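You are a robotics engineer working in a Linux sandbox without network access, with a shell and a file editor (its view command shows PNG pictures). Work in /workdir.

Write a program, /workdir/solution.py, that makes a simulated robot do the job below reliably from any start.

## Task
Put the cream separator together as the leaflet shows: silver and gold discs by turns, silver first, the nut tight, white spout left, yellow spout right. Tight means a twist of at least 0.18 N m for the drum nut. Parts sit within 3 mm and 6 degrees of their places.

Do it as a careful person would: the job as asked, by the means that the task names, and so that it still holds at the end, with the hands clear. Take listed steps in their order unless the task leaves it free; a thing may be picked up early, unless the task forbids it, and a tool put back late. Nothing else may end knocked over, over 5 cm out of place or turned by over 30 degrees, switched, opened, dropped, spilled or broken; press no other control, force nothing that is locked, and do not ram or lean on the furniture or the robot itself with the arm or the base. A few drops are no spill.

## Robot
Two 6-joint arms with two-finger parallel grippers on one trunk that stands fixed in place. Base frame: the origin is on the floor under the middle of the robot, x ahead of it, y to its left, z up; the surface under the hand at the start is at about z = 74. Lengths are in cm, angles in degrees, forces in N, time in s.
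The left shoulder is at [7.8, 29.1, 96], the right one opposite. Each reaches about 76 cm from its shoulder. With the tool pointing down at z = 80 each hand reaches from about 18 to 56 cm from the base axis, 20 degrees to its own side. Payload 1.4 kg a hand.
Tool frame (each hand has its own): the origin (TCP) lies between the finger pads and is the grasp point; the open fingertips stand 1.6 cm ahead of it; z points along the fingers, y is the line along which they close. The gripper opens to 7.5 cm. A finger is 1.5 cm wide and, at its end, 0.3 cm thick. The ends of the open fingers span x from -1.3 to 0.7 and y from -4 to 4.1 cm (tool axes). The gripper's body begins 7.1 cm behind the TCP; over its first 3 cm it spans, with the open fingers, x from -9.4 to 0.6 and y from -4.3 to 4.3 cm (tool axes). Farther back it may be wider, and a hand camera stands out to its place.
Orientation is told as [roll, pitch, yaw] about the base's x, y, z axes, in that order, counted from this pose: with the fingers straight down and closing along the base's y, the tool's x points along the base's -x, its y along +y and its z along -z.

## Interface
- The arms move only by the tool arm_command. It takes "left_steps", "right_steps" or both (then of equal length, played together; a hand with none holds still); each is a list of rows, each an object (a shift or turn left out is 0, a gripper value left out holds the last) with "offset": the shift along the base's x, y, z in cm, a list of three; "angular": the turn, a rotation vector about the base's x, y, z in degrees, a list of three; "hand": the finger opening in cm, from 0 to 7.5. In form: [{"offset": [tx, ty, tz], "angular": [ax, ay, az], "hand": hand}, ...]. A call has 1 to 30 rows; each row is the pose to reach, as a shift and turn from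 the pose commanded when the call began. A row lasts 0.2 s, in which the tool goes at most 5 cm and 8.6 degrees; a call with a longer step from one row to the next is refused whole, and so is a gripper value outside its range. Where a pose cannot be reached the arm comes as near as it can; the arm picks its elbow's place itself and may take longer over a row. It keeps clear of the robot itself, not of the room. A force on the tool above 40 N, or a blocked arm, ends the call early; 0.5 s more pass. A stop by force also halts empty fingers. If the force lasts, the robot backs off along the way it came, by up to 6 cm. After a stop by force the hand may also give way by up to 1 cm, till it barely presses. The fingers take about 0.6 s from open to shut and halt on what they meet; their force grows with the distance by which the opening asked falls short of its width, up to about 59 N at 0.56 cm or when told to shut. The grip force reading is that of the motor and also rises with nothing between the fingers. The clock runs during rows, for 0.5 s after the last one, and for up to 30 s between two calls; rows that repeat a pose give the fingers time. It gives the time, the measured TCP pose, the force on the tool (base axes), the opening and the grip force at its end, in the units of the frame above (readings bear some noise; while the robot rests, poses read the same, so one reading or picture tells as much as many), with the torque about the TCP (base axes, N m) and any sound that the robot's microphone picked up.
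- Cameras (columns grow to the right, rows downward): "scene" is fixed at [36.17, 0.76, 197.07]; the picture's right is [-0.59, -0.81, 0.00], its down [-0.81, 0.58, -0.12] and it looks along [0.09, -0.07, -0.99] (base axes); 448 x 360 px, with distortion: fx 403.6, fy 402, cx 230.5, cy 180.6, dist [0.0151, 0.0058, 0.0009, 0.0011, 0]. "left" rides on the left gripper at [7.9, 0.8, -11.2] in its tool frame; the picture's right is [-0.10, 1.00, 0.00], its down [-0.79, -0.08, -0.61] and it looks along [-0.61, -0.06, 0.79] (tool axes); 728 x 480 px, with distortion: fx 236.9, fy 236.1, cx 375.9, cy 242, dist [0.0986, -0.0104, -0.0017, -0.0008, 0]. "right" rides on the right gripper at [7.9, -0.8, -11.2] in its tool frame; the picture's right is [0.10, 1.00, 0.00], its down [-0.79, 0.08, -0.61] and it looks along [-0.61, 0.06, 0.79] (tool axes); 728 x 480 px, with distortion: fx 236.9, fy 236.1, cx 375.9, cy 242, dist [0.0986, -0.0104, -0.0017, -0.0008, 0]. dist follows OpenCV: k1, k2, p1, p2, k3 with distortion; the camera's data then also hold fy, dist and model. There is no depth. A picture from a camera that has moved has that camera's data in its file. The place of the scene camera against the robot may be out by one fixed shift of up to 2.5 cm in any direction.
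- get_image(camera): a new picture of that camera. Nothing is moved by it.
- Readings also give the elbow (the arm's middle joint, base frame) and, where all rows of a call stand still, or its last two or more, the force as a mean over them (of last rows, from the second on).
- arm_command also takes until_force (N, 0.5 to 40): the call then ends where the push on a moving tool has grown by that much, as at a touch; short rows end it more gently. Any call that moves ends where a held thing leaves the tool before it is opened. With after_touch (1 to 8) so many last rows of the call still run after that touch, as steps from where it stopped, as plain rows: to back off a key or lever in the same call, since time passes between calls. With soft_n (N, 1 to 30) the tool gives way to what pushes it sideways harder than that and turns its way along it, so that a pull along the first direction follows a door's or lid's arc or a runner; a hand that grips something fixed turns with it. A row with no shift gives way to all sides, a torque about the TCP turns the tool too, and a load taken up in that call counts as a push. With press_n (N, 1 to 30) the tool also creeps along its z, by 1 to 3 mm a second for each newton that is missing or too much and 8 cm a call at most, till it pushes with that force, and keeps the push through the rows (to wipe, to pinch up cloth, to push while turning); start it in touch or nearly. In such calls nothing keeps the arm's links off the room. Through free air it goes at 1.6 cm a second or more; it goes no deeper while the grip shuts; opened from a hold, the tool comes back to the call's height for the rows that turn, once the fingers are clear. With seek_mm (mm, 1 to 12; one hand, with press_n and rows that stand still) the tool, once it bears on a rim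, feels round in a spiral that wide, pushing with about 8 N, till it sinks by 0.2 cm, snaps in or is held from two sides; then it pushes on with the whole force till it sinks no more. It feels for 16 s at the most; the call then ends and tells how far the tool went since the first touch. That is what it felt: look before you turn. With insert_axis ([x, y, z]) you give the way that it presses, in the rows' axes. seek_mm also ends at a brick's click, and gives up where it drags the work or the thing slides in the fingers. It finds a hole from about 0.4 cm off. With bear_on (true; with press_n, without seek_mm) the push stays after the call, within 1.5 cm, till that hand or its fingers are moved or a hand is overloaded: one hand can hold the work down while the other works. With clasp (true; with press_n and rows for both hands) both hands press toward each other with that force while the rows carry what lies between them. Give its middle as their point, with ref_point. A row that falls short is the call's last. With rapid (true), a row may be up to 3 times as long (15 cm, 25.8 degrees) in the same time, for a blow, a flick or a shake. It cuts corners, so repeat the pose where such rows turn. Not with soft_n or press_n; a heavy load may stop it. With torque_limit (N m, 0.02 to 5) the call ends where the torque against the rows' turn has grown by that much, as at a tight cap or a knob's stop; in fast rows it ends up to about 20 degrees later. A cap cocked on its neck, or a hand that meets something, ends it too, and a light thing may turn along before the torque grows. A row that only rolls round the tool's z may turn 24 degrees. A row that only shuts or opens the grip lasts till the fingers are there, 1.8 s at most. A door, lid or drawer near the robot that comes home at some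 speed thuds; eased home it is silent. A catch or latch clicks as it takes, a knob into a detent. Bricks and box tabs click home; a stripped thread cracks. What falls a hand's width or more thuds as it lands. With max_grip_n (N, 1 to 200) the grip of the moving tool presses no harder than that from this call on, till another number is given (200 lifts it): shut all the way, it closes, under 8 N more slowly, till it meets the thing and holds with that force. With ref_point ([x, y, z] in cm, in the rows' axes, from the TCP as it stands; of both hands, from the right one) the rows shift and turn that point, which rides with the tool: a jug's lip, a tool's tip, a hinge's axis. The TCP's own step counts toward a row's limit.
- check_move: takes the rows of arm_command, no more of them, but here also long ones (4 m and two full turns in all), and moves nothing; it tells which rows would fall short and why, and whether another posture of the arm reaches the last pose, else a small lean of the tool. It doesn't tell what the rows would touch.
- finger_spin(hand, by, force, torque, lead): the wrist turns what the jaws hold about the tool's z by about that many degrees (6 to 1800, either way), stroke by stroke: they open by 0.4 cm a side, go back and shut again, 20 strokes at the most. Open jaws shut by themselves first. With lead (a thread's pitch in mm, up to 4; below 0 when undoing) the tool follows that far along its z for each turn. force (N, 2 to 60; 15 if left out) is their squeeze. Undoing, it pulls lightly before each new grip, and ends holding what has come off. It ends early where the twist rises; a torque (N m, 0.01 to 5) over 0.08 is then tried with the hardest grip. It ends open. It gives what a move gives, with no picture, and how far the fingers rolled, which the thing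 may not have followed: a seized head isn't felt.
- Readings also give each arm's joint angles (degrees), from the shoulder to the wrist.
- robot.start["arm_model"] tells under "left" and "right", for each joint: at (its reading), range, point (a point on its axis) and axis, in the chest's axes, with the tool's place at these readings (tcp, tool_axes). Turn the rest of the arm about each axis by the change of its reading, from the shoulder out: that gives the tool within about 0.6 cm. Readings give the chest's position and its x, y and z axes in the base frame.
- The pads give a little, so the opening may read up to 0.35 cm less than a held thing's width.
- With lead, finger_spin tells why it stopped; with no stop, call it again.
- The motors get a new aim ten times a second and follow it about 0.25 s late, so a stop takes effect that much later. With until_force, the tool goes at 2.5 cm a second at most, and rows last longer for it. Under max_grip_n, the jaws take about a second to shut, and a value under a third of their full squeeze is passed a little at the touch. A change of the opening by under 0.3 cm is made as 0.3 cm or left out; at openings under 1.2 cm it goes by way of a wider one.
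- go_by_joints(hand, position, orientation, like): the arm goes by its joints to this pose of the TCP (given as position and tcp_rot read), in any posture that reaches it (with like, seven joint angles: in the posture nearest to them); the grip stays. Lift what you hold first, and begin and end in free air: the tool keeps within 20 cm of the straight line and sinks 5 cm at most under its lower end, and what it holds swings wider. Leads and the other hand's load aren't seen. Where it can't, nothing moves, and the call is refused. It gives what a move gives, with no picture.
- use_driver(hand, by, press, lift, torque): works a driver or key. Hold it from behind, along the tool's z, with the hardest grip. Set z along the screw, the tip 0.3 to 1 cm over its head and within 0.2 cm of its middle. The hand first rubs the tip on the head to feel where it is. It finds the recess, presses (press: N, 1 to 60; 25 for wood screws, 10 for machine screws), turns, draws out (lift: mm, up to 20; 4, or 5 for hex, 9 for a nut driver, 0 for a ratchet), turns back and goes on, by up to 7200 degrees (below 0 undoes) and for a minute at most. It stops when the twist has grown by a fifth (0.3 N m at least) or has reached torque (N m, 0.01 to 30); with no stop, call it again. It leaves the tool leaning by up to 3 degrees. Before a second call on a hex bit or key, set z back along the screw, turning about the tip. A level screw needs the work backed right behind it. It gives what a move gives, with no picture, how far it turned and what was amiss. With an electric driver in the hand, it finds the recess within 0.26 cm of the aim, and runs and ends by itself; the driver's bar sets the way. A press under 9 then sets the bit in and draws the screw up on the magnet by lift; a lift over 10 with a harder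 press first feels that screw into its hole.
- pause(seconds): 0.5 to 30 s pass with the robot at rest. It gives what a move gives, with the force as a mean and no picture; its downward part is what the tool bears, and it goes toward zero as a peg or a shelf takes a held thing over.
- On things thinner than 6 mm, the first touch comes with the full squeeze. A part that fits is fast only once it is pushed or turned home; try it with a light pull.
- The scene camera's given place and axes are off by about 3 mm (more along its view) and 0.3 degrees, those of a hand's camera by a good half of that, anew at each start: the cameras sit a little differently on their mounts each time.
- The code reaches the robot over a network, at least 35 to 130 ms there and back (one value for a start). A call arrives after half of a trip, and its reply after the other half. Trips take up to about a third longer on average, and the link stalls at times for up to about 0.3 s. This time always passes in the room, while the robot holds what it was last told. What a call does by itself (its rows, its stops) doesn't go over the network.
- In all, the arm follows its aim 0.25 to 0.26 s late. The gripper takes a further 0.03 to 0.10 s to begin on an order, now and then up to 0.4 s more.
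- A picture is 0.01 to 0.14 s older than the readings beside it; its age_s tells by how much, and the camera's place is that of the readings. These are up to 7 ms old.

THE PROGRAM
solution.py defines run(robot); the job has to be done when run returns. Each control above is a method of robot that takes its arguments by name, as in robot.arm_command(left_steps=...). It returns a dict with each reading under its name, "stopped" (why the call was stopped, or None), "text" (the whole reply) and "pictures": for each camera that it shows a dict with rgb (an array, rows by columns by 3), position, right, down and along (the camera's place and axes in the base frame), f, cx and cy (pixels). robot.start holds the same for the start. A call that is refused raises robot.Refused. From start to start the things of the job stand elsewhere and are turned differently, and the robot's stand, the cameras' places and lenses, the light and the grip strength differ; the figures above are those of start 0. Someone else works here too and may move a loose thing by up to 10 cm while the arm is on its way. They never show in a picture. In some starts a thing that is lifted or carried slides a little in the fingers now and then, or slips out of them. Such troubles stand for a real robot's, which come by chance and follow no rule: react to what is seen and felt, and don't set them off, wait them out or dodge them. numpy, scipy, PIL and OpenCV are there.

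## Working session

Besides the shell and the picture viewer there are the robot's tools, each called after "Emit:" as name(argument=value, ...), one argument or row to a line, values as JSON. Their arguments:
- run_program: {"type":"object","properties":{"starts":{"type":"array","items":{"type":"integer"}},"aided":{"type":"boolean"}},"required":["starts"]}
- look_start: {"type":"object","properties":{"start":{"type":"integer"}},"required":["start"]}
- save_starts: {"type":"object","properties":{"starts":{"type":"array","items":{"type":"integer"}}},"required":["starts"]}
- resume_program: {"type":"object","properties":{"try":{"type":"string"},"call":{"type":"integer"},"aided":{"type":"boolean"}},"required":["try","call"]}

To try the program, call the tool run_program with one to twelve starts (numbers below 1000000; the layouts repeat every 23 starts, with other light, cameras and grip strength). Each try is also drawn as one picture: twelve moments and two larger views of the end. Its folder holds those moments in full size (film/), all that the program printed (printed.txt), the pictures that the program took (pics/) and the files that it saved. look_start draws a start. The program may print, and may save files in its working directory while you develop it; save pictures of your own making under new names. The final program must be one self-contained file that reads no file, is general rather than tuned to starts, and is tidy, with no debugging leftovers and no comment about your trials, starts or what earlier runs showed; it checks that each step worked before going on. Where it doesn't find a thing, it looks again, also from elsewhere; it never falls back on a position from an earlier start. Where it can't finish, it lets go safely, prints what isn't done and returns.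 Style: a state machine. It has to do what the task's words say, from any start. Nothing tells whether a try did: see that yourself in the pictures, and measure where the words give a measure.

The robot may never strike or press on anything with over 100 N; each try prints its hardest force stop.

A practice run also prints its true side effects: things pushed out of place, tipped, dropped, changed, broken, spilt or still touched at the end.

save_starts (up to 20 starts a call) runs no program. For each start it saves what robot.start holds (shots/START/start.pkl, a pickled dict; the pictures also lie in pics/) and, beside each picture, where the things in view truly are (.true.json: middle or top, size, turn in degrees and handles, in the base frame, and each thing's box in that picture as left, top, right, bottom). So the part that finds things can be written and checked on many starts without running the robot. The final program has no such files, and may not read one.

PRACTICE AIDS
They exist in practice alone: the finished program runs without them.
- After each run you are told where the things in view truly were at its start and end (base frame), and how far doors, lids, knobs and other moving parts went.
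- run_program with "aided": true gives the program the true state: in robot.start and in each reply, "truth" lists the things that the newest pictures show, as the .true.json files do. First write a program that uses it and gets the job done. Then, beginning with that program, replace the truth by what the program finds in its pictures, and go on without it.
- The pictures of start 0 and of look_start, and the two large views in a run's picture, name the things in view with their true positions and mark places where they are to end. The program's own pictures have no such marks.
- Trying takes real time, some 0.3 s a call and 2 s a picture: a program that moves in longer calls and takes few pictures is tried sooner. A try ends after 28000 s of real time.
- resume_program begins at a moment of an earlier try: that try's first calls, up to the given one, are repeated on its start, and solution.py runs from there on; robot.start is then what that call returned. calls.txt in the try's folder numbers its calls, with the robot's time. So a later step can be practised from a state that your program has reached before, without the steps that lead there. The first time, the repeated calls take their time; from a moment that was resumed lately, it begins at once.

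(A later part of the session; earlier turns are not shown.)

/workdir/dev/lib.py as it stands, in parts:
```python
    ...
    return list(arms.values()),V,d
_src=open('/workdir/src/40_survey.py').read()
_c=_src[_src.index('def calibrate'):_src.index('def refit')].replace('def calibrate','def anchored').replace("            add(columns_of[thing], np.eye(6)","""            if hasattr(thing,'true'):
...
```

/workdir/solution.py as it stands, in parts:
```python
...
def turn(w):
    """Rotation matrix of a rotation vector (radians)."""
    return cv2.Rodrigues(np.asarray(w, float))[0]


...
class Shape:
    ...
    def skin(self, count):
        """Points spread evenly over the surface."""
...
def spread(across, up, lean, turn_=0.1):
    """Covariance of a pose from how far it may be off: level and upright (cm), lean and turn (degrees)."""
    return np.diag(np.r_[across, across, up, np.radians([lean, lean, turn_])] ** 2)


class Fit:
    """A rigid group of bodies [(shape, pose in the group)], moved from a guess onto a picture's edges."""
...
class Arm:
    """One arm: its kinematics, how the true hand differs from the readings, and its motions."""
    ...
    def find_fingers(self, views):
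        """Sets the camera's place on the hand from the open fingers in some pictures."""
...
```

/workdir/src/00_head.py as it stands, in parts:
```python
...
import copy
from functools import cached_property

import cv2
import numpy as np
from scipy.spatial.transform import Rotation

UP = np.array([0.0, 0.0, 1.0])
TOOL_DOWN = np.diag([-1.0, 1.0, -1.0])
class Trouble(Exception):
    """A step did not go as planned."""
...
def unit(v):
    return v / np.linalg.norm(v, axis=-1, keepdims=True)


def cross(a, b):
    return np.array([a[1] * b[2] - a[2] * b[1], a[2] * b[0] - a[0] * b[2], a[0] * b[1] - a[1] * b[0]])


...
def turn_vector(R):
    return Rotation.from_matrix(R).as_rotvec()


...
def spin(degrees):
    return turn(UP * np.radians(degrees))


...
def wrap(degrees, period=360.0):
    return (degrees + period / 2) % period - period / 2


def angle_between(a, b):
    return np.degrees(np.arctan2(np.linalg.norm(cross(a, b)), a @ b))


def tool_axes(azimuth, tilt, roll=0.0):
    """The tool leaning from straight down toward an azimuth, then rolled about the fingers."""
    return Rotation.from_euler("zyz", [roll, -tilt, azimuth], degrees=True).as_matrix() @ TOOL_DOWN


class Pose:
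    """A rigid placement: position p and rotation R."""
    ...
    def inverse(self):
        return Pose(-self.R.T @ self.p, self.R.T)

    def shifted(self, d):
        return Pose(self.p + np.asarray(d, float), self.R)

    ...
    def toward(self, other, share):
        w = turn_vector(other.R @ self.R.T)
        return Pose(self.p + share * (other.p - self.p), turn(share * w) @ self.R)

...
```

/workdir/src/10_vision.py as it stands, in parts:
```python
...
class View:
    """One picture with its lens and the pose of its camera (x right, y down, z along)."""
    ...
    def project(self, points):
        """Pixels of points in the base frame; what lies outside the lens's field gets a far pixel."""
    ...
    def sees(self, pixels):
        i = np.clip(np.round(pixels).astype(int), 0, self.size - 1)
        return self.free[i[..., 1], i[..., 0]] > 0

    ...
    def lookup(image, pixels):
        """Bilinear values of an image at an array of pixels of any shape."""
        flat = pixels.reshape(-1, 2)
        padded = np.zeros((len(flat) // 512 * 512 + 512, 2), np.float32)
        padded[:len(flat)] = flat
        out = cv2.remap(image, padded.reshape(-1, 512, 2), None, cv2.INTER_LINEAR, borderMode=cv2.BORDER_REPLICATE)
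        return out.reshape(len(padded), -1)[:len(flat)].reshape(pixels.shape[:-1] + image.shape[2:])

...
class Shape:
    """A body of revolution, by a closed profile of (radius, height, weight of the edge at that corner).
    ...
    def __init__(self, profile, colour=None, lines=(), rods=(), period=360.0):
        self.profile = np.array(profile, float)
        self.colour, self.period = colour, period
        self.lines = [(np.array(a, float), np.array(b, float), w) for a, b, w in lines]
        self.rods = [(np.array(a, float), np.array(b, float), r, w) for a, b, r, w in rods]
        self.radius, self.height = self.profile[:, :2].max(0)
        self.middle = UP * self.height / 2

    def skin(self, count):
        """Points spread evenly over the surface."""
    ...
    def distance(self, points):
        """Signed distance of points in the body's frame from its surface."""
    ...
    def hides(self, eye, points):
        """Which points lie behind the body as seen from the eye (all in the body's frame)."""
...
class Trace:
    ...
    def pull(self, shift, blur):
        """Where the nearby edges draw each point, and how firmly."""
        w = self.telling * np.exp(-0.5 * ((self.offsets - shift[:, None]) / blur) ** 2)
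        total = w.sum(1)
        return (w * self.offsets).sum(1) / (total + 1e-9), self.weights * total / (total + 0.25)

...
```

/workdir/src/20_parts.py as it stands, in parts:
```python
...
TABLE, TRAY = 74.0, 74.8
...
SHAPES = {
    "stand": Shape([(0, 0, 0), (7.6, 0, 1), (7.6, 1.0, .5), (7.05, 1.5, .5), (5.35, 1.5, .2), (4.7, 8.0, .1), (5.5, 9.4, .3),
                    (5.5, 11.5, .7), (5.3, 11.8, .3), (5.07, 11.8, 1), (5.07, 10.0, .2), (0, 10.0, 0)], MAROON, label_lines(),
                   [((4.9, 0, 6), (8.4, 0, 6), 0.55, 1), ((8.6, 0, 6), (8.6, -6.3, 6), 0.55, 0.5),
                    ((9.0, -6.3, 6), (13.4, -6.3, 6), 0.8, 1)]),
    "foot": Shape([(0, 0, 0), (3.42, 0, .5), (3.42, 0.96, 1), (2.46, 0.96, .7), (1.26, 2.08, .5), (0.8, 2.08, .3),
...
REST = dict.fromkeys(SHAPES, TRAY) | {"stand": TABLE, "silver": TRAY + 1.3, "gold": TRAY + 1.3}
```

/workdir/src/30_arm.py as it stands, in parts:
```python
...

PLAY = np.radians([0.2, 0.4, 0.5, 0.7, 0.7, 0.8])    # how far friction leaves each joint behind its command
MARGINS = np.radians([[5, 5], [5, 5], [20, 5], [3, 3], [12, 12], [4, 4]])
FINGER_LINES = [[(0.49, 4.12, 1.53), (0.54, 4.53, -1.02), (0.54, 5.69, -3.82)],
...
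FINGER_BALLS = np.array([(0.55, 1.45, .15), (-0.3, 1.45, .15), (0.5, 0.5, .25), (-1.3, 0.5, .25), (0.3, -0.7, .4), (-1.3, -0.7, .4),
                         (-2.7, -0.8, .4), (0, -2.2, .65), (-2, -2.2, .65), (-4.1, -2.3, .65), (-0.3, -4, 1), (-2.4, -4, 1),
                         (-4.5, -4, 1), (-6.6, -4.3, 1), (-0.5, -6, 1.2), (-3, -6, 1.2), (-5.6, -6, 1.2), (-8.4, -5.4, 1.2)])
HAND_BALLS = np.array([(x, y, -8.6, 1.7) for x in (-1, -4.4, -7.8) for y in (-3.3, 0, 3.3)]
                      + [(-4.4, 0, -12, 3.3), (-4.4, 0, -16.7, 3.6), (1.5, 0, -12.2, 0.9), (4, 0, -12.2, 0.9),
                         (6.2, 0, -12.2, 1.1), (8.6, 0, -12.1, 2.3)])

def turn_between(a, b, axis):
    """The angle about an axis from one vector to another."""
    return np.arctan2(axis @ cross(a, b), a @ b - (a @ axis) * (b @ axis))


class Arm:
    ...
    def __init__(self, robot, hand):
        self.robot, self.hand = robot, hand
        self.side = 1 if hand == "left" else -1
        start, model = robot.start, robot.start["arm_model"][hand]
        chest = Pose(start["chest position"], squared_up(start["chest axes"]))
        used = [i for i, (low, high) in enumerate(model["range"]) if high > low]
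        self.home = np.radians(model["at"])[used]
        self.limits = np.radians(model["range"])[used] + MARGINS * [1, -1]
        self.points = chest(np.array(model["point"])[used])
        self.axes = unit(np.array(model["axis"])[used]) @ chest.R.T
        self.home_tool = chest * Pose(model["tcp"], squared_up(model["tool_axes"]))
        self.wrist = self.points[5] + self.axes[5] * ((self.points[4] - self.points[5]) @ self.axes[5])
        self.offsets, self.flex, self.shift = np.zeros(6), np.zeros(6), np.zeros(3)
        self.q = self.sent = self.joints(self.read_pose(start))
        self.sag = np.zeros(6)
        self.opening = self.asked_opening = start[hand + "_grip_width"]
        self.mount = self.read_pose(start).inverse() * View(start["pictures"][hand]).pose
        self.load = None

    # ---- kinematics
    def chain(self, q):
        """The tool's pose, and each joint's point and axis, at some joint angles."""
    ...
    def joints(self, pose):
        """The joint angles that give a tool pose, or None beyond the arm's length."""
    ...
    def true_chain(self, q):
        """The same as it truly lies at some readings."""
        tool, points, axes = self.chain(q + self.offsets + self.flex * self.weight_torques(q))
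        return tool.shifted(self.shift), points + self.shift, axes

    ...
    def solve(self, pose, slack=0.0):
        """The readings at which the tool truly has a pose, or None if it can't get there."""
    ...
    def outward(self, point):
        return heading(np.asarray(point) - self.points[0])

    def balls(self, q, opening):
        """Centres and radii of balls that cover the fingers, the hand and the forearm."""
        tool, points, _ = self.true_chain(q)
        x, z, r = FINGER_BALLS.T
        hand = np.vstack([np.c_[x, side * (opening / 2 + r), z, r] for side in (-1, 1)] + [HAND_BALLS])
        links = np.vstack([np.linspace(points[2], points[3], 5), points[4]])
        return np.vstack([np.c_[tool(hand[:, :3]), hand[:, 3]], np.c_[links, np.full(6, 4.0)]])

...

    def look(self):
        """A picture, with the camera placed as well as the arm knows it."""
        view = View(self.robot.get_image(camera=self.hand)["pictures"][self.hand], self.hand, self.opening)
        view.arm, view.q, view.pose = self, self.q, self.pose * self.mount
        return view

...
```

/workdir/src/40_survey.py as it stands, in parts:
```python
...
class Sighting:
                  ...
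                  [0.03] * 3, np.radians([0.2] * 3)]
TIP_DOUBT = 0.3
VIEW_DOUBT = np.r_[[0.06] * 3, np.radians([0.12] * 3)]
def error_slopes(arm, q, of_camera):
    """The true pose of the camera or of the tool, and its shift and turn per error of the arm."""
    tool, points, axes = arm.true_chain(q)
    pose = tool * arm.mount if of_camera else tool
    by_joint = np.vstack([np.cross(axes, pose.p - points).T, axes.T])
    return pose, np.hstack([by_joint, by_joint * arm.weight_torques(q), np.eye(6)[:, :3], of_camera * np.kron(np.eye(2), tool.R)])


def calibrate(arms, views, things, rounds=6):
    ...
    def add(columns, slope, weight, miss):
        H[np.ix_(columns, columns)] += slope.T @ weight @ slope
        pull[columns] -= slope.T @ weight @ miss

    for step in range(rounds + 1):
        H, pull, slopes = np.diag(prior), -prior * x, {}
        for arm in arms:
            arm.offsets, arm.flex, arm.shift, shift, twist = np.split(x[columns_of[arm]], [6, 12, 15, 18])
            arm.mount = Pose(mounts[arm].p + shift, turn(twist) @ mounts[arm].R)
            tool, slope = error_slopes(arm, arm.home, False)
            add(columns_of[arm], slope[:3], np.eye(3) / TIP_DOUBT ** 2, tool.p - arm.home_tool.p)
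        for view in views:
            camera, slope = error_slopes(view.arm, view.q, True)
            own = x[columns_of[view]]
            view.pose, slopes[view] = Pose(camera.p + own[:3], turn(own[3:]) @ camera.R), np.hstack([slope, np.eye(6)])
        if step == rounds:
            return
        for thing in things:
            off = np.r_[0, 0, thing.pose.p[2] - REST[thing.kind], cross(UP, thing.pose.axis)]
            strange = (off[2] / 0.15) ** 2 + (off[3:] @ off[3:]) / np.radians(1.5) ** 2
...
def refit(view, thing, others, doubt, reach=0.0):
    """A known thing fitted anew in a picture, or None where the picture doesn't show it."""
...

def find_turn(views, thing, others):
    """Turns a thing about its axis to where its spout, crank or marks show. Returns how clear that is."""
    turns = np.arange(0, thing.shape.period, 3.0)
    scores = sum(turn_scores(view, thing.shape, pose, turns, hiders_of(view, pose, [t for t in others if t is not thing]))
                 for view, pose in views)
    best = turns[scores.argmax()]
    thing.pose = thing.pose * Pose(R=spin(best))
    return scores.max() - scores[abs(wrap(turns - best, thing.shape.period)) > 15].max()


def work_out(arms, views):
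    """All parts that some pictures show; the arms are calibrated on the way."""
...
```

View /workdir/tmp/a.png

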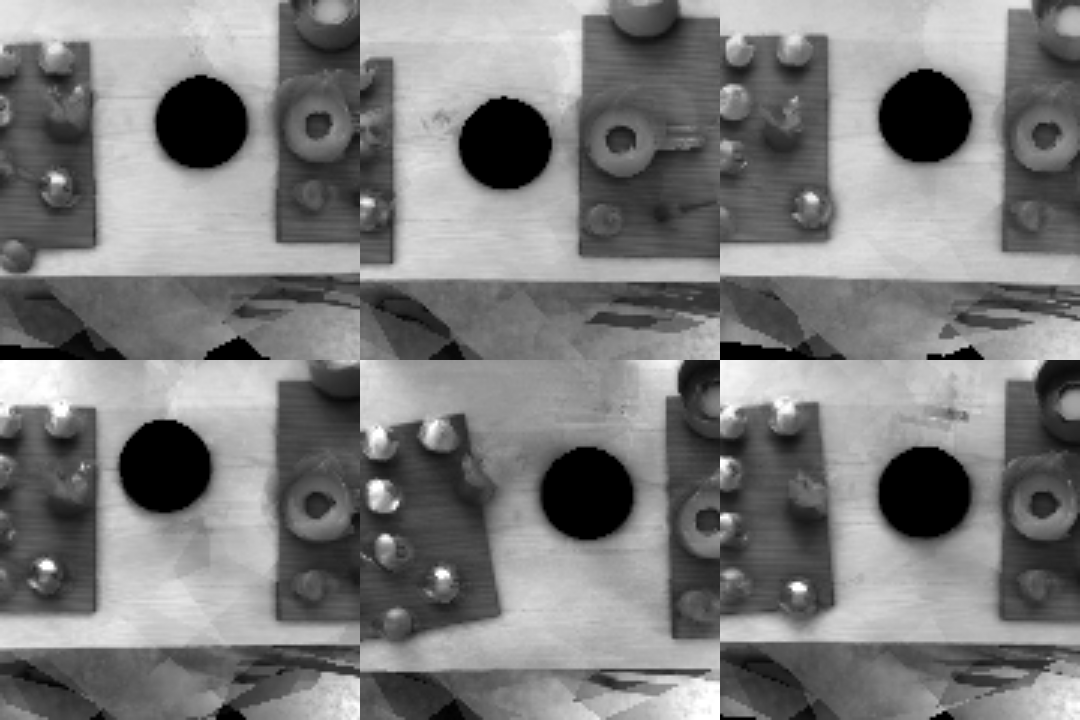

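```bash
cd /workdir; python3 - <<'E'
import re
s=open('src/30_arm.py').read()
s=s.replace('''PLAY = np.radians([0.2, 0.4, 0.5, 0.7, 0.7, 0.8])    # how far friction leaves each joint behind its command
''','''STIFFNESS = np.degrees([5, 5, 5, 0.5, 0.27, 0.17])    # N m per radian
''')
s=s.replace('''        self.sag = np.zeros(6)
        self.opening = self.asked_opening = start[hand + "_grip_width"]
''','''        self.sag, self.play = np.zeros(6), np.radians([0.1, 0.25, 0.2, 0.55, 0.45, 0.6])
        self.opening, self.force = start[hand + "_grip_width"], np.zeros(3)
''')
s=s.replace('''        self.mount = self.read_pose(start).inverse() * View(start["pictures"][hand]).pose
        self.load = None
''','''        self.lens = View(start["pictures"][hand], hand, 7.5)
        self.mount = self.read_pose(start).inverse() * self.lens.pose
        self.lens.pose = Pose()
        self.load = self.hold = None    # the thing in the hand, and its pose in tool axes
''')
a=s.index('    def balls(self, q, opening):');b=s.index('    def look(self):')
s=s[:a]+'''    def balls(self, q, opening=None, loaded=True):
        """Centres and radii of balls that cover the fingers, the hand, the forearm and the load."""
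        tool, points, _ = self.true_chain(q)
        x, z, r = FINGER_BALLS.T
        half = (self.opening if opening is None else opening) / 2
        hand = [np.c_[x, side * (half + r), z, r] for side in (-1, 1)] + [HAND_BALLS]
        if loaded and self.load:
            hand.append(placed(self.load.shape.balls, self.hold))
        links = np.vstack([np.linspace(points[2], points[3], 5), points[4]])
        return np.vstack([placed(np.vstack(hand), tool), np.c_[links, np.full(6, 4.0)]])

    # ---- motion

    def read_pose(self, reply):
        R = Rotation.from_euler("xyz", reply[self.hand + "_tcp_rot"], degrees=True).as_matrix()
        return Pose(reply[self.hand + "_position"], R @ TOOL_DOWN)

    def read(self, reply):
        self.q = self.joints(self.read_pose(reply))
        self.opening = reply[self.hand + "_grip_width"]
        self.force = np.array(reply[self.hand + "_ft_force"])
        if reply.get("stopped") or any("out of reach" in key for key in reply):
            self.sent = self.q - self.sag
        return reply

    def send(self, path, opening=None, hold=0, **options):
        """Plays a path of commanded joint angles. Returns why it was stopped, or None."""
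        path = list(path) + [path[-1]] * hold
        for first in range(0, len(path), 30):
            origin, rows = self.chain(self.sent)[0], []
            for q in path[first:first + 30]:
                pose = self.chain(q)[0]
                rows.append({"offset": (pose.p - origin.p).tolist(), "angular": np.degrees(turn_vector(pose.R @ origin.R.T)).tolist()})
                if opening is not None:
                    rows[-1]["hand"] = float(opening)
            reply = self.robot.arm_command(**{self.hand + "_steps": rows}, **options)
            self.sent = path[first:first + 30][-1]
            if self.read(reply).get("stopped"):
                return reply["stopped"]
        return None

    def steps(self, a, b, stride):
        """Joint angles from a (left out) to b, so close that the tool goes a stride (cm) at most in each step."""
        poses = [self.chain(q)[0] for q in np.linspace(a, b, 2 + int(abs(b - a).max() / 0.15))]
        longest = max(max(np.linalg.norm(p.p - o.p), np.degrees(np.linalg.norm(turn_vector(p.R @ o.R.T))) / 2)
                      for p, o in zip(poses, poses[1:]))
        return list(np.linspace(a, b, int(np.ceil((len(poses) - 1) * longest / stride + 1e-6)) + 1)[1:])

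    def follow(self, goals, stride=3.0, touching=False, pull=(0, 0, 0), **options):
        """Goes through some readings. The commands lead by each joint's sag and friction, and by the give under a pull."""
        path, at, lead, sense = [self.sent], self.q, self.sent - self.q, 0
        for goal in goals:
            sense = np.sign(goal - at) * (abs(goal - at) > np.radians(0.04))
            lead = np.where((sense != 0) | touching, self.play * sense - self.sag, lead)
            tool, points, axes = self.chain(goal)
            give = np.cross(axes, tool.p - points) @ pull / 100 / STIFFNESS
            for q in self.steps(at, goal, stride):
                path += self.steps(path[-1], q + lead + give, 4.0)
            before, at = at, goal
        stopped = self.send(path[1:], **options)
        if not (touching or stopped):
            lag, moved = self.q - self.sent, (self.q - before) * sense > np.radians(0.05)
            self.sag = np.where(moved, lag + self.play * sense, np.clip(self.sag, lag - self.play, lag + self.play))
        return stopped

    def line(self, pose, start=None):
        """Readings along the straight way to a pose."""
        start = start or self.pose
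        size = max(np.linalg.norm(pose.p - start.p) / 2.5, np.degrees(np.linalg.norm(turn_vector(pose.R @ start.R.T))) / 8)
        goals = [self.solve(start.toward(pose, share), 2.5) for share in np.linspace(0, 1, int(size) + 2)[1:]]
        if any(q is None for q in goals):
            raise Trouble(f"the {self.hand} arm can't reach {np.round(pose.p, 1)}")
        return goals

    def glide(self, pose, stride=1.0, **options):
        return self.follow(self.line(pose), stride, **options)

    def settle(self, pose, tolerance=0.06, point=(0, 0, 0)):
        """Goes to a pose in free air, and again until a point in tool axes has got there."""
        for _ in range(4):
            stopped = self.glide(pose, hold=1)
            if stopped:
                raise Trouble(f"the {self.hand} arm was stopped: {stopped}")
            if np.linalg.norm(self.pose(point) - pose(point)) < tolerance:
                return

    def feel_friction(self):
        """Measures how far each joint stays behind its command, by creeping to and fro."""
        lags, swing = [], np.radians([0.8, -1.2, -1.2, -2, 2, 2])
        self.send([self.sent - swing])
        for way in (1, -1):
            self.send(np.linspace(self.sent, self.sent + way * swing * 1.5, 4)[1:], hold=1)
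            lags.append(self.q - self.sent)
        self.play, self.sag = abs(lags[1] - lags[0]) / 2, (lags[0] + lags[1]) / 2

    def grip(self, opening, force=200):
        self.send([self.sent], opening, hold=1, max_grip_n=force)

'''+s[b:]
s=s.replace('''def turn_between(a, b, axis):''','''def placed(balls, pose):
    return np.c_[pose(balls[:, :3]), balls[:, 3]]


def turn_between(a, b, axis):''')
open('src/30_arm.py','w').write(s)
s=open('src/10_vision.py').read()
s=s.replace('''        self.middle = UP * self.height / 2
''','''        self.middle = UP * self.height / 2
        self.extent = max([np.hypot(self.radius, self.height / 2)] + [np.linalg.norm(b - self.middle) + r for _, b, r, _ in self.rods])
''')
open('src/10_vision.py','w').write(s)
s=open('src/00_head.py').read()
s=s.replace('''from functools import cached_property

import cv2
import numpy as np
''','''import itertools
from collections import namedtuple
from functools import cached_property

import cv2
import numpy as np
from scipy.ndimage import map_coordinates
''')
open('src/00_head.py','w').write(s)
s=open('src/20_parts.py').read()
s+='''PEG = Shape([(0, -1.3, 0), (0.8, -1.3, 0), (0.8, 1.6, 0), (0, 1.6, 0)])
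HOLDERS = {"silver": PEG, "gold": PEG, "plug": Shape([(0, -0.3, 0), (1.4, -0.3, 0), (1.4, 1.8, 0), (0, 1.8, 0)])}

# How a part is pinched: the pinch's distance from the axis, the height of the fingertips, the height at which the
# fingers are centred on it, the width between the pads, the opening on the way there, and the squeeze.
Pinch = namedtuple("Pinch", "offset tip level width opening force")
PINCHES = {
    "stand": Pinch(5.29, 10.35, 11.7, 0.45, 3.0, 200),
    "foot": Pinch(0, 5.0, 6.5, 1.6, 4.5, 200),
    "silver": Pinch(0, -0.7, 0.1, 5.6, 7.5, 25),
    "gold": Pinch(0, -0.7, 0.1, 5.6, 7.5, 25),
    "neck": Pinch(0, 1.7, 2.5, 2.6, 5.0, 30),
    "hood": Pinch(0, 1.8, 3.2, 6.6, 7.5, 40),
    "nut": Pinch(0, 0.3, 1.0, 3.0, 5.0, 40),
    "white": Pinch(5.69, 3.3, 5.3, 0.4, 2.4, 200),
    "yellow": Pinch(5.69, 2.4, 4.4, 0.4, 2.6, 200),
    "chamber": Pinch(5.69, 1.9, 3.9, 0.35, 2.6, 200),
    "float": Pinch(0, 1.5, 2.2, 1.6, 4.0, 30),
    "bowl": Pinch(7.98, 5.8, 8.4, 0.25, 3.0, 200),
    "plug": Pinch(0, 8.5, 9.6, 2.4, 5.0, 40),
}
'''
open('src/20_parts.py','w').write(s)
E
cat > src/50_plan.py <<'E'


# ---------------------------------------------------------------- planning grips, ways and viewpoints

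BACK_OFF = 6.0      # how far behind a grip the hand stops to look
TILTS = range(0, 56, 5)


def gap(balls, bodies, floor=TRAY):
    """The least distance from some balls to the floor and to some bodies; exact up to 4 cm."""
    least = (balls[:, 2] - balls[:, 3]).min() - floor
    for shape, pose in bodies:
        near = balls[np.linalg.norm(balls[:, :3] - pose(shape.middle), axis=1) - balls[:, 3] < shape.extent + 4]
        if len(near):
            least = min(least, (shape.distance(pose.inverse()(near[:, :3])) - near[:, 3]).min())
    return least


def backed(tool, distance):
    return tool.shifted(-distance * tool.axis)


def grip_pose(pinch, azimuth, tilt, side):
    """The tool's pose in a part's frame, leaning toward an azimuth, with the wedge of each finger centred on the pinch."""
    t, depth = np.radians(tilt), pinch.level - pinch.tip
    corner = np.array([1.6 * np.sin(t) - 0.55 * np.cos(t), 0, -1.6 * np.cos(t) - 0.55 * np.sin(t)])
    ahead = (1.1 * np.cos(t) - depth * np.tan(t) + (depth - 1.1 * np.sin(t)) * np.tan(np.radians(42) - t)) / 2
    return Pose(R=spin(azimuth)) * Pose([-ahead, side * pinch.offset, pinch.tip] - corner, tool_axes(0, tilt))


def ease(arm, tools, opening, bodies, floor=TRAY, load=None):
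    """How comfortably the arm takes some tool poses: (the least gap, a score), or None if it can't."""
    readings = []
    for tool in tools:
        readings.append(arm.solve(tool))
        if readings[-1] is None:
            return None
    balls = np.vstack([arm.balls(q, opening, False) for q in readings])
    least = gap(balls, bodies, floor)
    room = min(arm.room(q) for q in readings)
    twist = max(abs(np.degrees(q[4]) - 90) + 0.3 * abs(np.degrees(q[5])) for q in readings)
    return least, 4 * min(least, 0.8) + 0.15 * min(room, 10) - 0.02 * twist


def plan_way(arm, goal, bodies):
    """Readings that lead to a goal clear of some bodies: straight, or with the arm raised at the shoulder."""
    ends = [gap(arm.balls(q), bodies) for q in (arm.q, goal)]
    best = (-np.inf, None)
    for first, last in sorted(itertools.product(range(0, 41, 8), repeat=2), key=lambda pair: sum(pair) + max(pair)):
        corners = [arm.q, arm.q - np.radians([0, first, 0, 0, 0, 0]), goal - np.radians([0, last, 0, 0, 0, 0]), goal]
        if min(arm.room(q) for q in corners[1:3]) < -2.5:
            continue
        path = [q for a, b in zip(corners, corners[1:]) for q in arm.steps(a, b, 2.0)]
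        spare = np.inf
        for i, q in enumerate(path):
            wanted = min(2.5, ends[0] - 0.3 + 0.35 * i, ends[1] - 0.3 + 0.35 * (len(path) - 1 - i))
            spare = min(spare, gap(arm.balls(q), bodies) - wanted)
            if spare < min(best[0], 0):
                break
        if spare > best[0]:
            best = spare, [b for a, b in zip(corners, corners[1:]) if abs(b - a).max() > 0] or [goal]
        if spare >= 0:
            break
    if best[0] < -1.2:
        raise Trouble(f"no clear way for the {arm.hand} arm")
    return best[1]


def plan_vantage(arm, points, bodies, distance=22.0, swing=0.0, rise=40.0):
    """Readings at which the hand's camera sees some points, from about a given way round and up."""
    middle = np.mean(points, 0)
    grid = np.array(list(itertools.product(range(-45, 46, 15), range(10, 71, 10), (1, 1.2, 1.45), range(-45, 46, 15), range(0, 51, 10))))
    bearing, pitch, far, pan, tilt = grid.T
    a, b = np.radians(arm.outward(middle) + bearing), np.radians(pitch)
    eyes = middle - (far * distance)[:, None] * np.c_[np.cos(a) * np.cos(b), np.sin(a) * np.cos(b), -np.sin(b)]
    axes = Rotation.from_euler("yz", np.c_[-tilt, np.degrees(a) + pan], degrees=True).as_matrix() @ TOOL_DOWN
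    pixels = arm.lens.project((points - eyes[:, None]) @ axes @ arm.mount.R)
    score = 8 * arm.lens.sees(pixels).mean(1) - (abs(bearing - swing) + abs(pitch - rise) + 0.4 * abs(pan)) / 30 - 2 * far
    score -= np.linalg.norm(pixels.clip(0, arm.lens.size).mean(1) - [arm.lens.centre[0], 130], axis=1) / 400
    for i in np.argsort(-score)[:2500]:
        q = arm.solve(Pose(eyes[i] - axes[i] @ arm.mount.p, axes[i]))
        if q is not None and gap(arm.balls(q), bodies) > 3:
            return q
    raise Trouble(f"the {arm.hand} hand finds no place to look from")


class Floor:
    """Where the stand can be: its flange on the bare table, and its crank clear of the parts."""

    ORIGIN, CELL, SIZE = np.array([15.0, -40.0]), 0.5, (140, 150)
    CRANK = np.array([(8.6, 0), (8.6, -3), (8.6, -6.3), (11, -6.3), (13.6, -6.3)])
    PIVOT = 5.6         # a sideways pull at the rim turns the stand about a point this far beyond its axis

    def __init__(self, views, stand):
        self.cells = np.dstack([*(self.ORIGIN[:, None, None] + self.CELL * np.indices(self.SIZE)), np.full(self.SIZE, TABLE + 0.4)])
        tones, back = [], stand.pose.inverse()
        for view in views:
            pixels = view.project(self.cells)
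            seen = view.sees(pixels) & (unit(view.pose.p - self.cells)[..., 2] > 0.5)
            seen[seen] = ~stand.shape.hides(back(view.pose.p), back(self.cells[seen]))
            tones.append(np.ma.array(view.lookup(view.tone, pixels)[..., 0], mask=~seen))
        tone = np.ma.median(np.ma.stack(tones), 0).filled(0)
        away = np.linalg.norm(self.cells - stand.pose.p, axis=2)
        taken = (tone < 0.7 * np.percentile(tone[(away > 8.5) & (away < 13)], 60)) & (away > 8.6)
        taken = cv2.morphologyEx(taken.astype(np.uint8), cv2.MORPH_OPEN, np.ones((4, 4), np.uint8), anchor=(-1, -1))
        self.bare = cv2.distanceTransform(1 - taken, cv2.DIST_L2, 5) * self.CELL - stand.shape.radius
        self.bare[self.cells[..., 0] > max(stand.pose.p[0], 52) + 2] = 0
        self.goal = self.cells.reshape(-1, 3)[np.argmin(np.linalg.norm(self.cells[..., :2] - (20, -10), axis=2) + 99 * (self.bare < 1.2)
                                                        + 0.8 * np.clip(4 - self.bare, 0, 4))][:2]

    def at(self, image, places):
        return View.lookup(image.astype(np.float32), ((places - self.ORIGIN) / self.CELL)[..., ::-1])

    def room(self, places, yaws):
        """How much the stand has to spare at some places and turns."""
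        c, s = np.cos(np.radians(yaws))[..., None], np.sin(np.radians(yaws))[..., None]
        crank = places[..., None, :] + np.stack([c * self.CRANK[:, 0] - s * self.CRANK[:, 1], s * self.CRANK[:, 0] + c * self.CRANK[:, 1]], -1)
        return np.minimum(self.at(self.bare, places) - 0.8, self.at(self.clear, crank).min(-1) - 2.3)

    def chart(self, bodies):
        """Works out how far it is to the goal from each place and turn, going round some bodies."""
        self.clear = np.min([shape.distance(pose.inverse()(self.cells + 5.6 * UP)) for shape, pose in bodies], 0)
        i, j, k = np.indices((36, 41, 36))
        toll = np.where(self.room(self.goal + np.stack([i - 4, j - 20], -1), 10.0 * k) > 0, 1.0, 6.0)
        self.far = np.full(toll.shape, 999.0)
        self.far[4, 20, 0] = 0
        for _ in range(90):
            for axis, way in itertools.product(range(3), (-1, 1)):
                self.far = np.minimum(self.far, np.roll(self.far, way, axis) + toll * (1, 1, 2.5)[axis])

    def cost(self, places, yaws):
        return map_coordinates(self.far, [*(places - self.goal + (4, 20)).T, yaws / 10], order=1, mode="grid-wrap")

    def strokes(self, pose):
        """Pulls at the rim, best first: the azimuth of the grip, and the stand's places and turns on the way."""
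        turns = np.r_[-60:-12:4, -12:13:1.5, 16:61:4]
        azimuth, angle, length = (g.ravel() for g in np.meshgrid(np.arange(0, 360, 10), turns, np.arange(-3, 22.0), indexing="ij"))
        swept = angle[:, None] * np.linspace(0, 1, 13)
        moves = (length + 1j * self.PIVOT * np.radians(angle))[:, None] / 12 * np.exp(1j * np.radians(azimuth[:, None] + swept))
        moves[:, 1:], moves[:, 0] = (moves[:, 1:] + moves[:, :-1]) / 2, 0
        places, yaws = pose.p[:2] + np.dstack([moves.real, moves.imag]).cumsum(1), pose.yaw + swept
        room = self.room(places[:, ::2], yaws[:, ::2])
        cost = self.cost(places[:, -1], yaws[:, -1]) + 0.3 * np.maximum(-length, 0) + 999 * (room.min(1) < np.minimum(room[:, 0], 0) - 0.05)
        best = cost.reshape(-1, 25).argmin(1) + np.arange(0, len(cost), 25)
        for i in best[np.argsort(cost[best])]:
            if cost[i] < self.cost(places[:1, 0], yaws[:1, 0])[0] - 0.5:
                yield azimuth[i], [Pose([*p, pose.p[2]], spin(yaw)) for p, yaw in zip(places[i], yaws[i])]


def plan_stroke(arms, floor, stand, bodies):
    """The best pull that an arm can make: (arm, grip in the stand's frame, the stand's poses), or None."""
    pinch = PINCHES["stand"]
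    for azimuth, poses in floor.strokes(stand.pose):
        options = []
        for arm, side in itertools.product(arms, (-1, 1)):
            lean = azimuth - 90 * side
            if abs(wrap(lean - arm.outward(stand.pose.p))) > 80:
                continue
            for tilt in range(10, 51, 10):
                grip = grip_pose(pinch, lean - stand.pose.yaw, tilt, side)
                tools = [poses[-1] * grip, poses[0] * grip, poses[6] * grip] + [backed(p * grip, BACK_OFF) for p in (poses[0], poses[-1])]
                found = ease(arm, tools, pinch.opening, bodies)
                if found and found[0] > 1.5 and min(arm.room(arm.solve(tool)) for tool in tools[:3]) > 4:
                    if ease(arm, tools[1:2], pinch.opening, [stand.body])[0] > 0.1:
                        options.append((found[1] - tilt / 50, arm, grip))
        if options:
            return *max(options, key=lambda option: option[0])[1:], poses
    return None
E
cat > tmp/p1.py <<'E'
exec(open('dev/lib.py').read())
for s in range(6):
    arms,V,T=pickle.load(open(f'tmp/w{s}.pkl','rb'))
    st=[t for t in T if t.kind=='stand'][0];B=[t.body for t in T if t is not st]
    for t in T: t.shape=SHAPES[t.kind]
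    B=[t.body for t in T if t is not st]
    t0=time.time();F=Floor(V,st);F.chart(B);print(s,'goal',F.goal,'t %.1f'%(time.time()-t0))
    P0=st.pose
    for yaw in (P0.yaw,170,-150):
        st.pose=Pose(P0.p,spin(yaw));o=[]
        for i in range(9):
            if np.linalg.norm(st.pose.p[:2]-F.goal)<2 and abs(st.pose.yaw)<3: break
            t0=time.time();r=plan_stroke(arms,F,st,B)
            if not r: o.append('STUCK');break
            st.pose=r[2][-1];o.append('%s%d(%.0f,%.0f,%.0f)%.0fs'%(r[0].hand[0],angle_between(-UP,r[1].axis),*st.pose.p[:2],st.pose.yaw,time.time()-t0))
        print('  ',P0.p[:2].round(),round(yaw),*o)
E
export OMP_NUM_THREADS=1 OPENBLAS_NUM_THREADS=1; python3 tmp/p1.py
```

```text
0 goal [ 38. -10.] t 0.2Traceback (most recent call last):
  File "/workdir/tmp/p1.py", line 13, in <module>
    t0=time.time();r=plan_stroke(arms,F,st,B)
                     ~~~~~~~~~~~^^^^^^^^^^^^^
  File "/workdir/src/50_plan.py", line 162, in plan_stroke
    found = ease(arm, tools, pinch.opening, bodies)
  File "/workdir/src/50_plan.py", line 35, in ease
    readings.append(arm.solve(tool))
                    ~~~~~~~~~^^^^^^
  File "/workdir/src/30_arm.py", line 108, in solve
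    true = self.joints(pose.shifted(-self.shift))
                                     ^^^^^^^^^^
AttributeError: 'Arm' object has no attribute 'shift'
```

```bash
cd /workdir; export OMP_NUM_THREADS=1 OPENBLAS_NUM_THREADS=1; python3 - <<'E'
s=open('src/40_survey.py').read()
s=s.replace('''            tool, slope = error_slopes(arm, arm.home, False)
            add(columns_of[arm], slope[:3], np.eye(3) / TIP_DOUBT ** 2, tool.p - arm.home_tool.p)
''','''            usual = np.mean([view.q for view in views if view.arm is arm], 0)
            tool, slope = error_slopes(arm, usual, False)
            add(columns_of[arm], slope[:3], np.eye(3) / TIP_DOUBT ** 2, tool.p - arm.chain(usual)[0].p)
''').replace('TIP_DOUBT = 0.3','TIP_DOUBT = 0.5')
open('src/40_survey.py','w').write(s)
E
(python3 tmp/c1.py runs/010_start{0,1,2} > tmp/o1 &) ; python3 tmp/c1.py runs/010_start{3,4,5} > tmp/o2; sleep 8; grep -h -E "discs|missing" tmp/o1 tmp/o2; python3 tmp/p1.py
```

```text
 runs/010_start0 time 28 20 missing []
   discs 9 [ 0.14  0.27 -0.01] [0.03 0.05 0.06]
 runs/010_start1 time 29 20 missing []
   discs 9 [ 0.09  0.38 -0.03] [0.05 0.11 0.05]
 runs/010_start2 time 26 20 missing []
   discs 9 [ 0.43  0.22 -0.02] [0.06 0.1  0.03]
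 runs/010_start3 time 30 20 missing []
   discs 9 [-0.02  0.25 -0.01] [0.1  0.07 0.06]
 runs/010_start4 time 30 19 missing ['nut']
   discs 8 [-0.01  0.18 -0.02] [0.04 0.07 0.07]
 runs/010_start5 time 29 20 missing []
   discs 9 [-0.11  0.32 -0.01] [0.05 0.04 0.06]
0 goal [ 37. -10.] t 0.2
   [53. -9.] 33 l40(37,-10,1)0s
   [53. -9.] 170 l40(37,-9,110)0s l19(43,-10,50)0s r9(37,-10,2)0s
   [53. -9.] -150 r19(37,-9,-90)0s r10(37,-4,-30)0s l29(37,-10,2)0s
1 goal [37.  -2.5] t 0.2
   [51.  0.] 116 l20(37,-1,56)0s l9(42,-2,0)0s l9(37,-2,0)0s
   [51.  0.] 170 l19(37,-1,110)0s l9(42,-2,54)0s r9(37,-2,2)0s
   [51.  0.] -150 r19(37,-1,-90)0s l19(37,5,-30)0s l9(37,-2,2)0s
2 goal [ 37. -10.] t 0.2
   [55. -8.] 22 l40(37,-9,2)0s
   [55. -8.] 170 l40(37,-9,110)0s r9(43,-10,50)0s r9(37,-10,-2)0s
   [55. -8.] -150 r19(37,-7,-90)0s r10(37,-2,-30)0s l29(37,-9,2)0s
3 goal [ 37. -10.] t 0.2
   [58. -3.] -110 r30(38,-9,-50)0s l19(37,-4,-2)0s r10(37,-9,-0)0s
   [58. -3.] 170 l39(38,-9,110)0s l19(43,-11,50)0s l29(37,-10,2)0s
   [58. -3.] -150 r29(38,-9,-90)0s r10(37,-4,-30)0s l29(37,-10,2)0s
4 goal [30. -7.] t 0.2
   [ 52. -14.] -3 r10(32,-7,-0)0s r10(30,-7,-0)0s
   [ 52. -14.] 170 l40(32,-8,110)0s r9(38,-7,50)0s l20(30,-7,2)0s
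   [ 52. -14.] -150 r9(34,-9,-90)0s l10(29,-6,-30)0s l9(31,-7,-2)0s
5 goal [ 37. -10.] t 0.2
   [53. -9.] -12 r10(37,-10,4)0s r9(37,-10,-0)0s
   [53. -9.] 170 l40(38,-9,110)0s l19(43,-11,50)0s r9(37,-10,-2)0s
   [53. -9.] -150 r9(38,-9,-90)0s r10(38,-4,-30)0s r9(37,-10,-2)0s
```

```bash
cd /workdir; python3 - <<'E'
s=open('src/50_plan.py').read()
s=s.replace('''        self.goal = self.cells.reshape(-1, 3)[np.argmin(np.linalg.norm(self.cells[..., :2] - (20, -10), axis=2) + 99 * (self.bare < 1.2)
                                                        + 0.8 * np.clip(4 - self.bare, 0, 4))][:2]
''','''        demerit = np.hypot(self.cells[..., 0] - 25, self.cells[..., 1] + 9) + 0.8 * np.clip(4 - self.bare, 0, 4)
        self.goal = self.cells.reshape(-1, 3)[np.argmin(demerit + 99 * ((self.bare < 1.2) | (self.cells[..., 0] < 34)))][:2]
''')
s=s.replace('''def plan_way(arm''','''def plan_setting(arm, step, hold, axis, bodies, fingers_only=False):
    """The best turn about the stack's axis for setting a part down that is held so: (score, turn), or None."""
    pinch, options = PINCHES[step.kind], []
    period = SHAPES[step.kind].period
    turns = np.arange(0, 360, 10) if step.turn is None else step.turn + np.arange(0, 360, period)
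    for angle in turns:
        tools = [axis * Pose(UP * height, spin(angle)) * hold.inverse() for height in (step.entry + HOVER, step.seat + step.drop)]
        found = ease(arm, tools + [backed(tools[1], 3)], pinch.width + 1.0, bodies)
        if found and found[0] > 0:
            options.append((found[1], angle))
    return max(options, default=None)


def plan_grip(arms, thing, step, axis, bodies, stack):
    """The best grip with which a part can be both taken and set on the stack: (score, arm, tool in the part's frame)."""
    pinch, options = PINCHES[thing.kind], []
    floor = min(TRAY, thing.pose.p[2] - 0.3 * angle_between(UP, thing.pose.axis))
    for arm, tilt, side in itertools.product(arms, TILTS, (-1, 1) if pinch.offset else (1,)):
        takes = []
        for lean in range(-80, 81, 10):
            grip = grip_pose(pinch, arm.outward(thing.pose.p) + lean - thing.pose.yaw, tilt, side)
            tool = thing.pose * grip
            found = ease(arm, [tool.shifted(LIFT * UP), tool, backed(tool, BACK_OFF / 2), backed(tool, BACK_OFF)], pinch.opening, bodies, floor)
            if found and found[0] > 0.05:
                takes.append((found[1] - abs(tilt - 15) / 40, grip))
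        takes.sort(key=lambda take: -take[0])
        for score, grip in takes[:1 if step.turn is None else None]:
            setting = plan_setting(arm, step, grip.inverse(), axis, stack)
            if setting:
                options.append((score + setting[0], arm, grip))
    return max(options, key=lambda option: option[0], default=None)


def plan_way(arm''')
s=s.replace(', fingers_only=False','')
s=s.replace('''TILTS = range''','''LIFT = 2.8          # how far a part is lifted straight up
HOVER = 0.8         # how far over the stack a part is lined up
TILTS = range''')
open('src/50_plan.py','w').write(s)
s=open('src/20_parts.py').read()
s+='''
# The leaflet's steps. Heights are over the table: where the part sits, below which it is threaded on or in, and how far
# over its seat it is let go. The turn is from the crank's direction; the bases are the parts that it is lined up with.
Step = namedtuple("Step", "kind seat entry drop turn bases")
STEPS = [Step("foot", 10.0, 11.8, 0, 0, ("stand",))]
STEPS += [Step(("silver", "gold")[i % 2], 10.96 + 0.35 * i, 19.7, 1.2, None, ("stand", "foot")) for i in range(9)]
STEPS += [Step("neck", 14.1, 19.7, 0, None, ("stand", "foot")),
          Step("hood", 10.96, 19.7, 0, None, ("stand", "foot", "neck")),
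          Step("nut", 19.4, 19.7, 0, None, ("hood", "foot")),
          Step("white", 11.05, 19.7, 0, 90, ("stand", "hood", "nut")),
          Step("yellow", 15.7, 19.7, 0, -90, ("white",)),
          Step("chamber", 19.6, 20.35, 0, None, ("yellow",)),
          Step("float", 20.7, 23.6, 0, None, ("chamber",)),
          Step("bowl", 22.7, 23.6, 0, None, ("chamber",)),
          Step("plug", 23.3, 26.3, 0, None, ("bowl",))]
'''
open('src/20_parts.py','w').write(s)
s=open('src/40_survey.py').read()
s=s.replace('''def find_turn(''','''def fuse(fits):
    """The pose on which the fits in several pictures agree."""
    first = fits[0].pose
    weights = [np.linalg.inv(fit.doubt + spread(0.1, 0.1, 0.2, 0.2)) for fit in fits]
    offs = [np.r_[fit.pose.p - first.p, turn_vector(fit.pose.R @ first.R.T)] for fit in fits]
    step = np.linalg.solve(sum(weights), sum(w @ off for w, off in zip(weights, offs)))
    return Pose(first.p + step[:3], turn(step[3:]) @ first.R)


def find_turn(''')
open('src/40_survey.py','w').write(s)
E
cat > src/60_job.py <<'E'


# ---------------------------------------------------------------- the job

# Where each hand first looks from: the TCP, and the tool's lean, its swing from straight outward and its roll.
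SURVEY = {
    "left": [((33, 20, 100), 5, 0, 0), ((29, 40, 99), 0, 0, 0), ((38, 42, 96), 10, 0, 50), ((48, 40, 96), 25, 0, 0),
             ((52, 26, 93), 30, 0, -35), ((42, 26, 93), 5, 0, -60), ((50, 14, 94), 30, 0, 25), ((38, 2, 98), 20, 0, 0),
             ((42, -4, 97), 40, 15, -25)],
    "right": [((32, -24, 100), 5, 0, 0), ((33, -46, 98), 5, 0, 0), ((44, -52, 96), 25, 0, -45), ((54, -48, 96), 35, 0, 0),
              ((58, -32, 92), 35, 0, 35), ((46, -30, 94), 10, 0, 60), ((50, -14, 96), 30, 0, -25), ((38, -8, 100), 15, 0, 0),
              ((42, 0, 97), 40, -15, 25)],
}


class Job:
    """The state machine. Each state is a method that returns the next one."""

    def __init__(self, robot):
        self.robot = robot
        self.arms = self.left, self.right = Arm(robot, "left"), Arm(robot, "right")
        self.arm = None         # the arm that is out; the other one is parked
        self.loose = []         # the parts on the table
        self.stack = []         # the stand and the parts on it
        self.holders = []       # the pegs that the parts came on
        self.state = self.survey

    def run(self):
        while self.state:
            try:
                self.state = self.state()
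            except (Trouble, self.robot.Refused) as trouble:
                print(f"{self.state.__name__}: {trouble}")
                self.state = self.recover

    # ---- what the states share

    @property
    def stand(self):
        return self.stack[0]

    @property
    def step(self):
        return STEPS[len(self.stack) - 1]

    def things(self, *without):
        return [t for t in self.loose + self.stack if t not in without]

    def bodies(self, *without):
        return [t.body for t in self.things(*without)] + self.holders

    def travel(self, arm, goal, hold=2):
        """Takes an arm to some readings; the other one makes room first."""
        if self.arm not in (arm, None):
            self.park(self.arm)
        self.arm = arm
        stopped = arm.follow(plan_way(arm, goal, self.bodies()), 2.2 if arm.load else 3.0, hold=hold)
        if stopped:
            raise Trouble(f"the {arm.hand} arm was stopped on its way: {stopped}")

    def park(self, arm):
        self.arm = arm
        self.travel(arm, arm.solve(Pose((28, 44 * arm.side, 103), tool_axes(32 * arm.side, 5))), 0)
        self.arm = None

    def view_of(self, arm, thing, **how):
        """A picture of a thing from a good place."""
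        points = thing.pose(thing.shape.skin(14))
        self.travel(arm, plan_vantage(arm, points, self.bodies(), 13 + 1.3 * thing.shape.extent, **how), 3)
        return arm.look()

    # ---- the states

    def survey(self):
        """Looks over the table, finds the parts and calibrates the arms on them."""
        views = []
        self.park(self.right)
        for arm in self.arms:
            for place, tilt, swing, roll in SURVEY[arm.hand]:
                goal = arm.solve(Pose(place, tool_axes(arm.outward(place) + swing, tilt, roll)))
                if goal is not None:
                    self.travel(arm, goal, 3)
                    views.append(arm.look())
            arm.feel_friction()
            arm.find_fingers([view for view in views if view.arm is arm])
        things = work_out(self.arms, views)
        self.stack = [t for t in things if t.kind == "stand"]
        self.loose = [t for t in things if t.kind != "stand"]
        if not self.stack:
            raise Trouble("the stand wasn't found")
        self.holders = [(HOLDERS[t.kind], Pose([*t.pose.p[:2], REST[t.kind]])) for t in self.loose if t.kind in HOLDERS]
        self.floor = Floor(views, self.stand)
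        for thing in things:
            thing.sightings = []
        return self.move_stand

    def move_stand(self):
        """Pulls the stand by its rim toward the place that both hands reach, with the crank at the back."""
        stand, pinch = self.stand, PINCHES["stand"]
        if np.linalg.norm(stand.pose.p[:2] - self.floor.goal) < 2 and abs(stand.pose.yaw) < 3:
            return self.choose
        self.floor.chart(self.bodies(stand))
        stroke = plan_stroke(self.arms, self.floor, stand, self.bodies(stand))
        if not stroke:
            return self.choose
        arm, grip, poses = stroke
        note('stroke', arm.hand, stand.pose.p, stand.pose.yaw, '->', poses[-1].p, poses[-1].yaw, 'tilt', angle_between(-UP, grip.axis))
        self.reach_for(arm, stand, grip)
        arm.grip(0, pinch.force)
        start, pull = arm.pose, np.zeros(3)
        for before, pose in zip(poses + poses[-1:] * 2, poses[1:] + poses[-1:] * 3):
            tool = pose * poses[0].inverse() * start
            ahead = (pose.p - before.p) / (np.linalg.norm(pose.p - before.p) + 1e-6)
            if arm.follow(arm.line(tool)[-1:], 1.0, True, pull + 9 * ahead):
                break
            miss = (tool.p - arm.pose.p) * [1, 1, 0]
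            note('  miss', tool.p - arm.pose.p, np.degrees(turn_vector(tool.R @ arm.pose.R.T)), 'F', arm.force, arm.opening, level=1)
            pull = pull + 2.5 * miss
            pull *= min(1, 18 / (np.linalg.norm(pull) + 1e-6))
        arm.follow([arm.q], touching=True)
        moved = arm.pose * start.inverse() * stand.pose
        stand.pose = Pose([*moved.p[:2], stand.pose.p[2]], spin(moved.yaw))
        arm.grip(pinch.opening)
        arm.glide(backed(arm.pose, BACK_OFF), 1.5)
        self.find_stand(arm)
        note('stand', stand.pose.p, stand.pose.yaw, 'by hand', moved.p, moved.yaw)
        return self.move_stand

    def find_stand(self, arm):
        """Measures the stand's place and turn anew from two sides."""
        stand, fits = self.stand, []
        for swing in (-35, 35):
            view = self.view_of(arm, stand, swing=swing, rise=35)
            fits.append(refit(view, stand, self.things(), spread(1.5, 0.2, 0.5), 3.0))
        fits = [fit for fit in fits if fit]
        if not fits:
            raise Trouble("the stand isn't where it was pulled to")
        stand.pose = fuse(fits)
        find_turn([(fit.view, Pose(fit.pose.p, stand.pose.R)) for fit in fits], stand, self.things())
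        pose = fuse([Fit(fit.view, [(stand.shape, Pose())], Pose(fit.pose.p, stand.pose.R), spread(0.3, 0.2, 0.3, 3), fit.hiders, True)
                     for fit in fits])
        stand.pose = Pose(pose.p, spin(pose.yaw))

    def reach_for(self, arm, thing, grip):
        """Brings the open fingers round a thing, looking at it on the way."""
        pinch = PINCHES[thing.kind]
        goal = arm.solve(backed(thing.pose * grip, BACK_OFF), 2.5)
        self.travel(arm, goal)
        arm.grip(pinch.opening)
        for back, reach in ((2.8, 1.0), (0, 0)):
            fit = refit(arm.look(), thing, self.things(), spread(0.6, 0.15, 1.5), reach)
            if not fit:
                raise Trouble(f"the {thing.kind} isn't where it was")
            note('  seen', thing.kind, fit.pose.p - thing.pose.p, 'm %.2f' % fit.match, 'lean %.1f' % angle_between(fit.pose.axis, UP), level=1)
            thing.pose = fit.pose
            if back:
                arm.settle(backed(thing.pose * grip, back), 0.15)
        stopped = arm.glide(thing.pose * grip, 0.8, touching=True, until_force=14)
        miss = arm.pose.p - (thing.pose * grip).p
        note('  at grip', miss, stopped, level=1)
        if stopped or np.linalg.norm(miss) > 0.5:
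            raise Trouble(f"the fingers didn't get round the {thing.kind}")

    def choose(self):
        return None

    def recover(self):
        return None


def run(robot):
    Job(robot).run()
E
cat > dev/rec.py <<'E'


import pickle, time, os, sys, glob, traceback, types
np.set_printoptions(suppress=True, linewidth=200, precision=2)
LOG=open('log.txt','w')
def note(*a,level=0):
    s=' '.join('%.2f'%x if isinstance(x,float) else str(x) for x in a)
    LOG.write('%d %s\n'%(len(REC.log)+REC.base,s));LOG.flush()
    if level==0: print(s)
class Rec:
    """dev only: records calls and pictures"""
    def __init__(s, robot):
        s.r=robot; s.start=robot.start; s.Refused=robot.Refused; s.log=[]; s.pics=[]; s.last=robot.start; s.base=0
    def __getattr__(s, name):
        def f(**k):
            r=getattr(s.r,name)(**k)
            if 'left_position' in r: s.last=r
            s.log.append((name,k,{a:b for a,b in r.items() if a!='pictures'}))
            if name=='get_image': s.pics.append(dict(cam=k['camera'],pic=r['pictures'][k['camera']],truth=r.get('truth'),call=len(s.log)+s.base,read={a:b for a,b in s.last.items() if a not in('pictures','truth')}))
            return r
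        return f
    def save(s, **more):
        pickle.dump(dict(log=s.log,pics=s.pics,start=s.start,**more),open('data.pkl','wb'))
class Pk(pickle.Pickler):
    def persistent_id(s,o):
        if o is REC: return 'robot'
        if isinstance(o,type) and o.__name__ in CLASSES: return 'c:'+o.__name__
        if isinstance(o,Shape):
            for k,v in SHAPES.items():
                if v is o: return 's:'+k
            for k,v in HOLDERS.items():
                if v is o: return 'h:'+k
class Upk(pickle.Unpickler):
    def persistent_load(s,i):
        return REC if i=='robot' else globals()[i[2:]] if i[0]=='c' else (SHAPES if i[0]=='s' else HOLDERS)[i[2:]]
CLASSES=('Job','Arm','Thing','Pose','View','Floor','Fit','Trace','Sighting','Step','Pinch')
_look=Arm.look
def look(self):
    v=_look(self);p=REC.pics[-1];p.update(pose=(v.pose.p,v.pose.R),tool=(self.pose.p,self.pose.R),opening=self.opening,state=JOB.state.__name__,n=len(JOB.stack),
        things=[(t.kind,t.pose.p,t.pose.R) for t in JOB.things()],held=self.load and (self.load.kind,self.hold.p,self.hold.R));v.index=len(REC.pics)-1
    return v
Arm.look=look
_fit=Fit.__init__
def fitinit(self,view,group,*a,**k):
    _fit(self,view,group,*a,**k)
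    if hasattr(view,'index') and JOB.state.__name__!='survey': REC.pics[view.index].setdefault('fits',[]).append((round(self.match,2),np.vstack([t.pixels for t in self.traces]).astype(np.float32)))
Fit.__init__=fitinit
RESUME=None;STOP=None;HOOK=None
def run(robot):
    global REC,JOB
    REC=Rec(robot)
    if RESUME:
        f=glob.glob('/workdir/runs/%s*/ck_%d.pkl'%RESUME)[0];JOB=Upk(open(f,'rb')).load();REC.base=RESUME[1]
    else: JOB=Job(REC)
    job=JOB
    if HOOK: HOOK(job)
    _set=Job.__setattr__
    def setter(self,k,v):
        _set(self,k,v)
        if k=='state' and v:
            n=len(REC.log)+REC.base;Pk(open('ck_%d.pkl'%n,'wb')).dump(self);note('STATE',v.__name__,len(self.stack),'pic',len(REC.pics),level=1)
            if STOP and STOP(self): _set(self,k,None)
    Job.__setattr__=setter
    try: job.run()
    except Exception: print(traceback.format_exc()[-900:])
    REC.save();print('calls',len(REC.log),'pics',len(REC.pics),'cpu %.0f'%time.process_time())
E
cat > dev/mk.sh <<'E'
#!/bin/bash
# mk.sh 'python lines'
cat /workdir/src/*.py /workdir/dev/rec.py > /workdir/solution.py; echo "$1" >> /workdir/solution.py; python3 -m py_compile /workdir/solution.py
E
dev/mk.sh ''
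```

```text
(no output)
```

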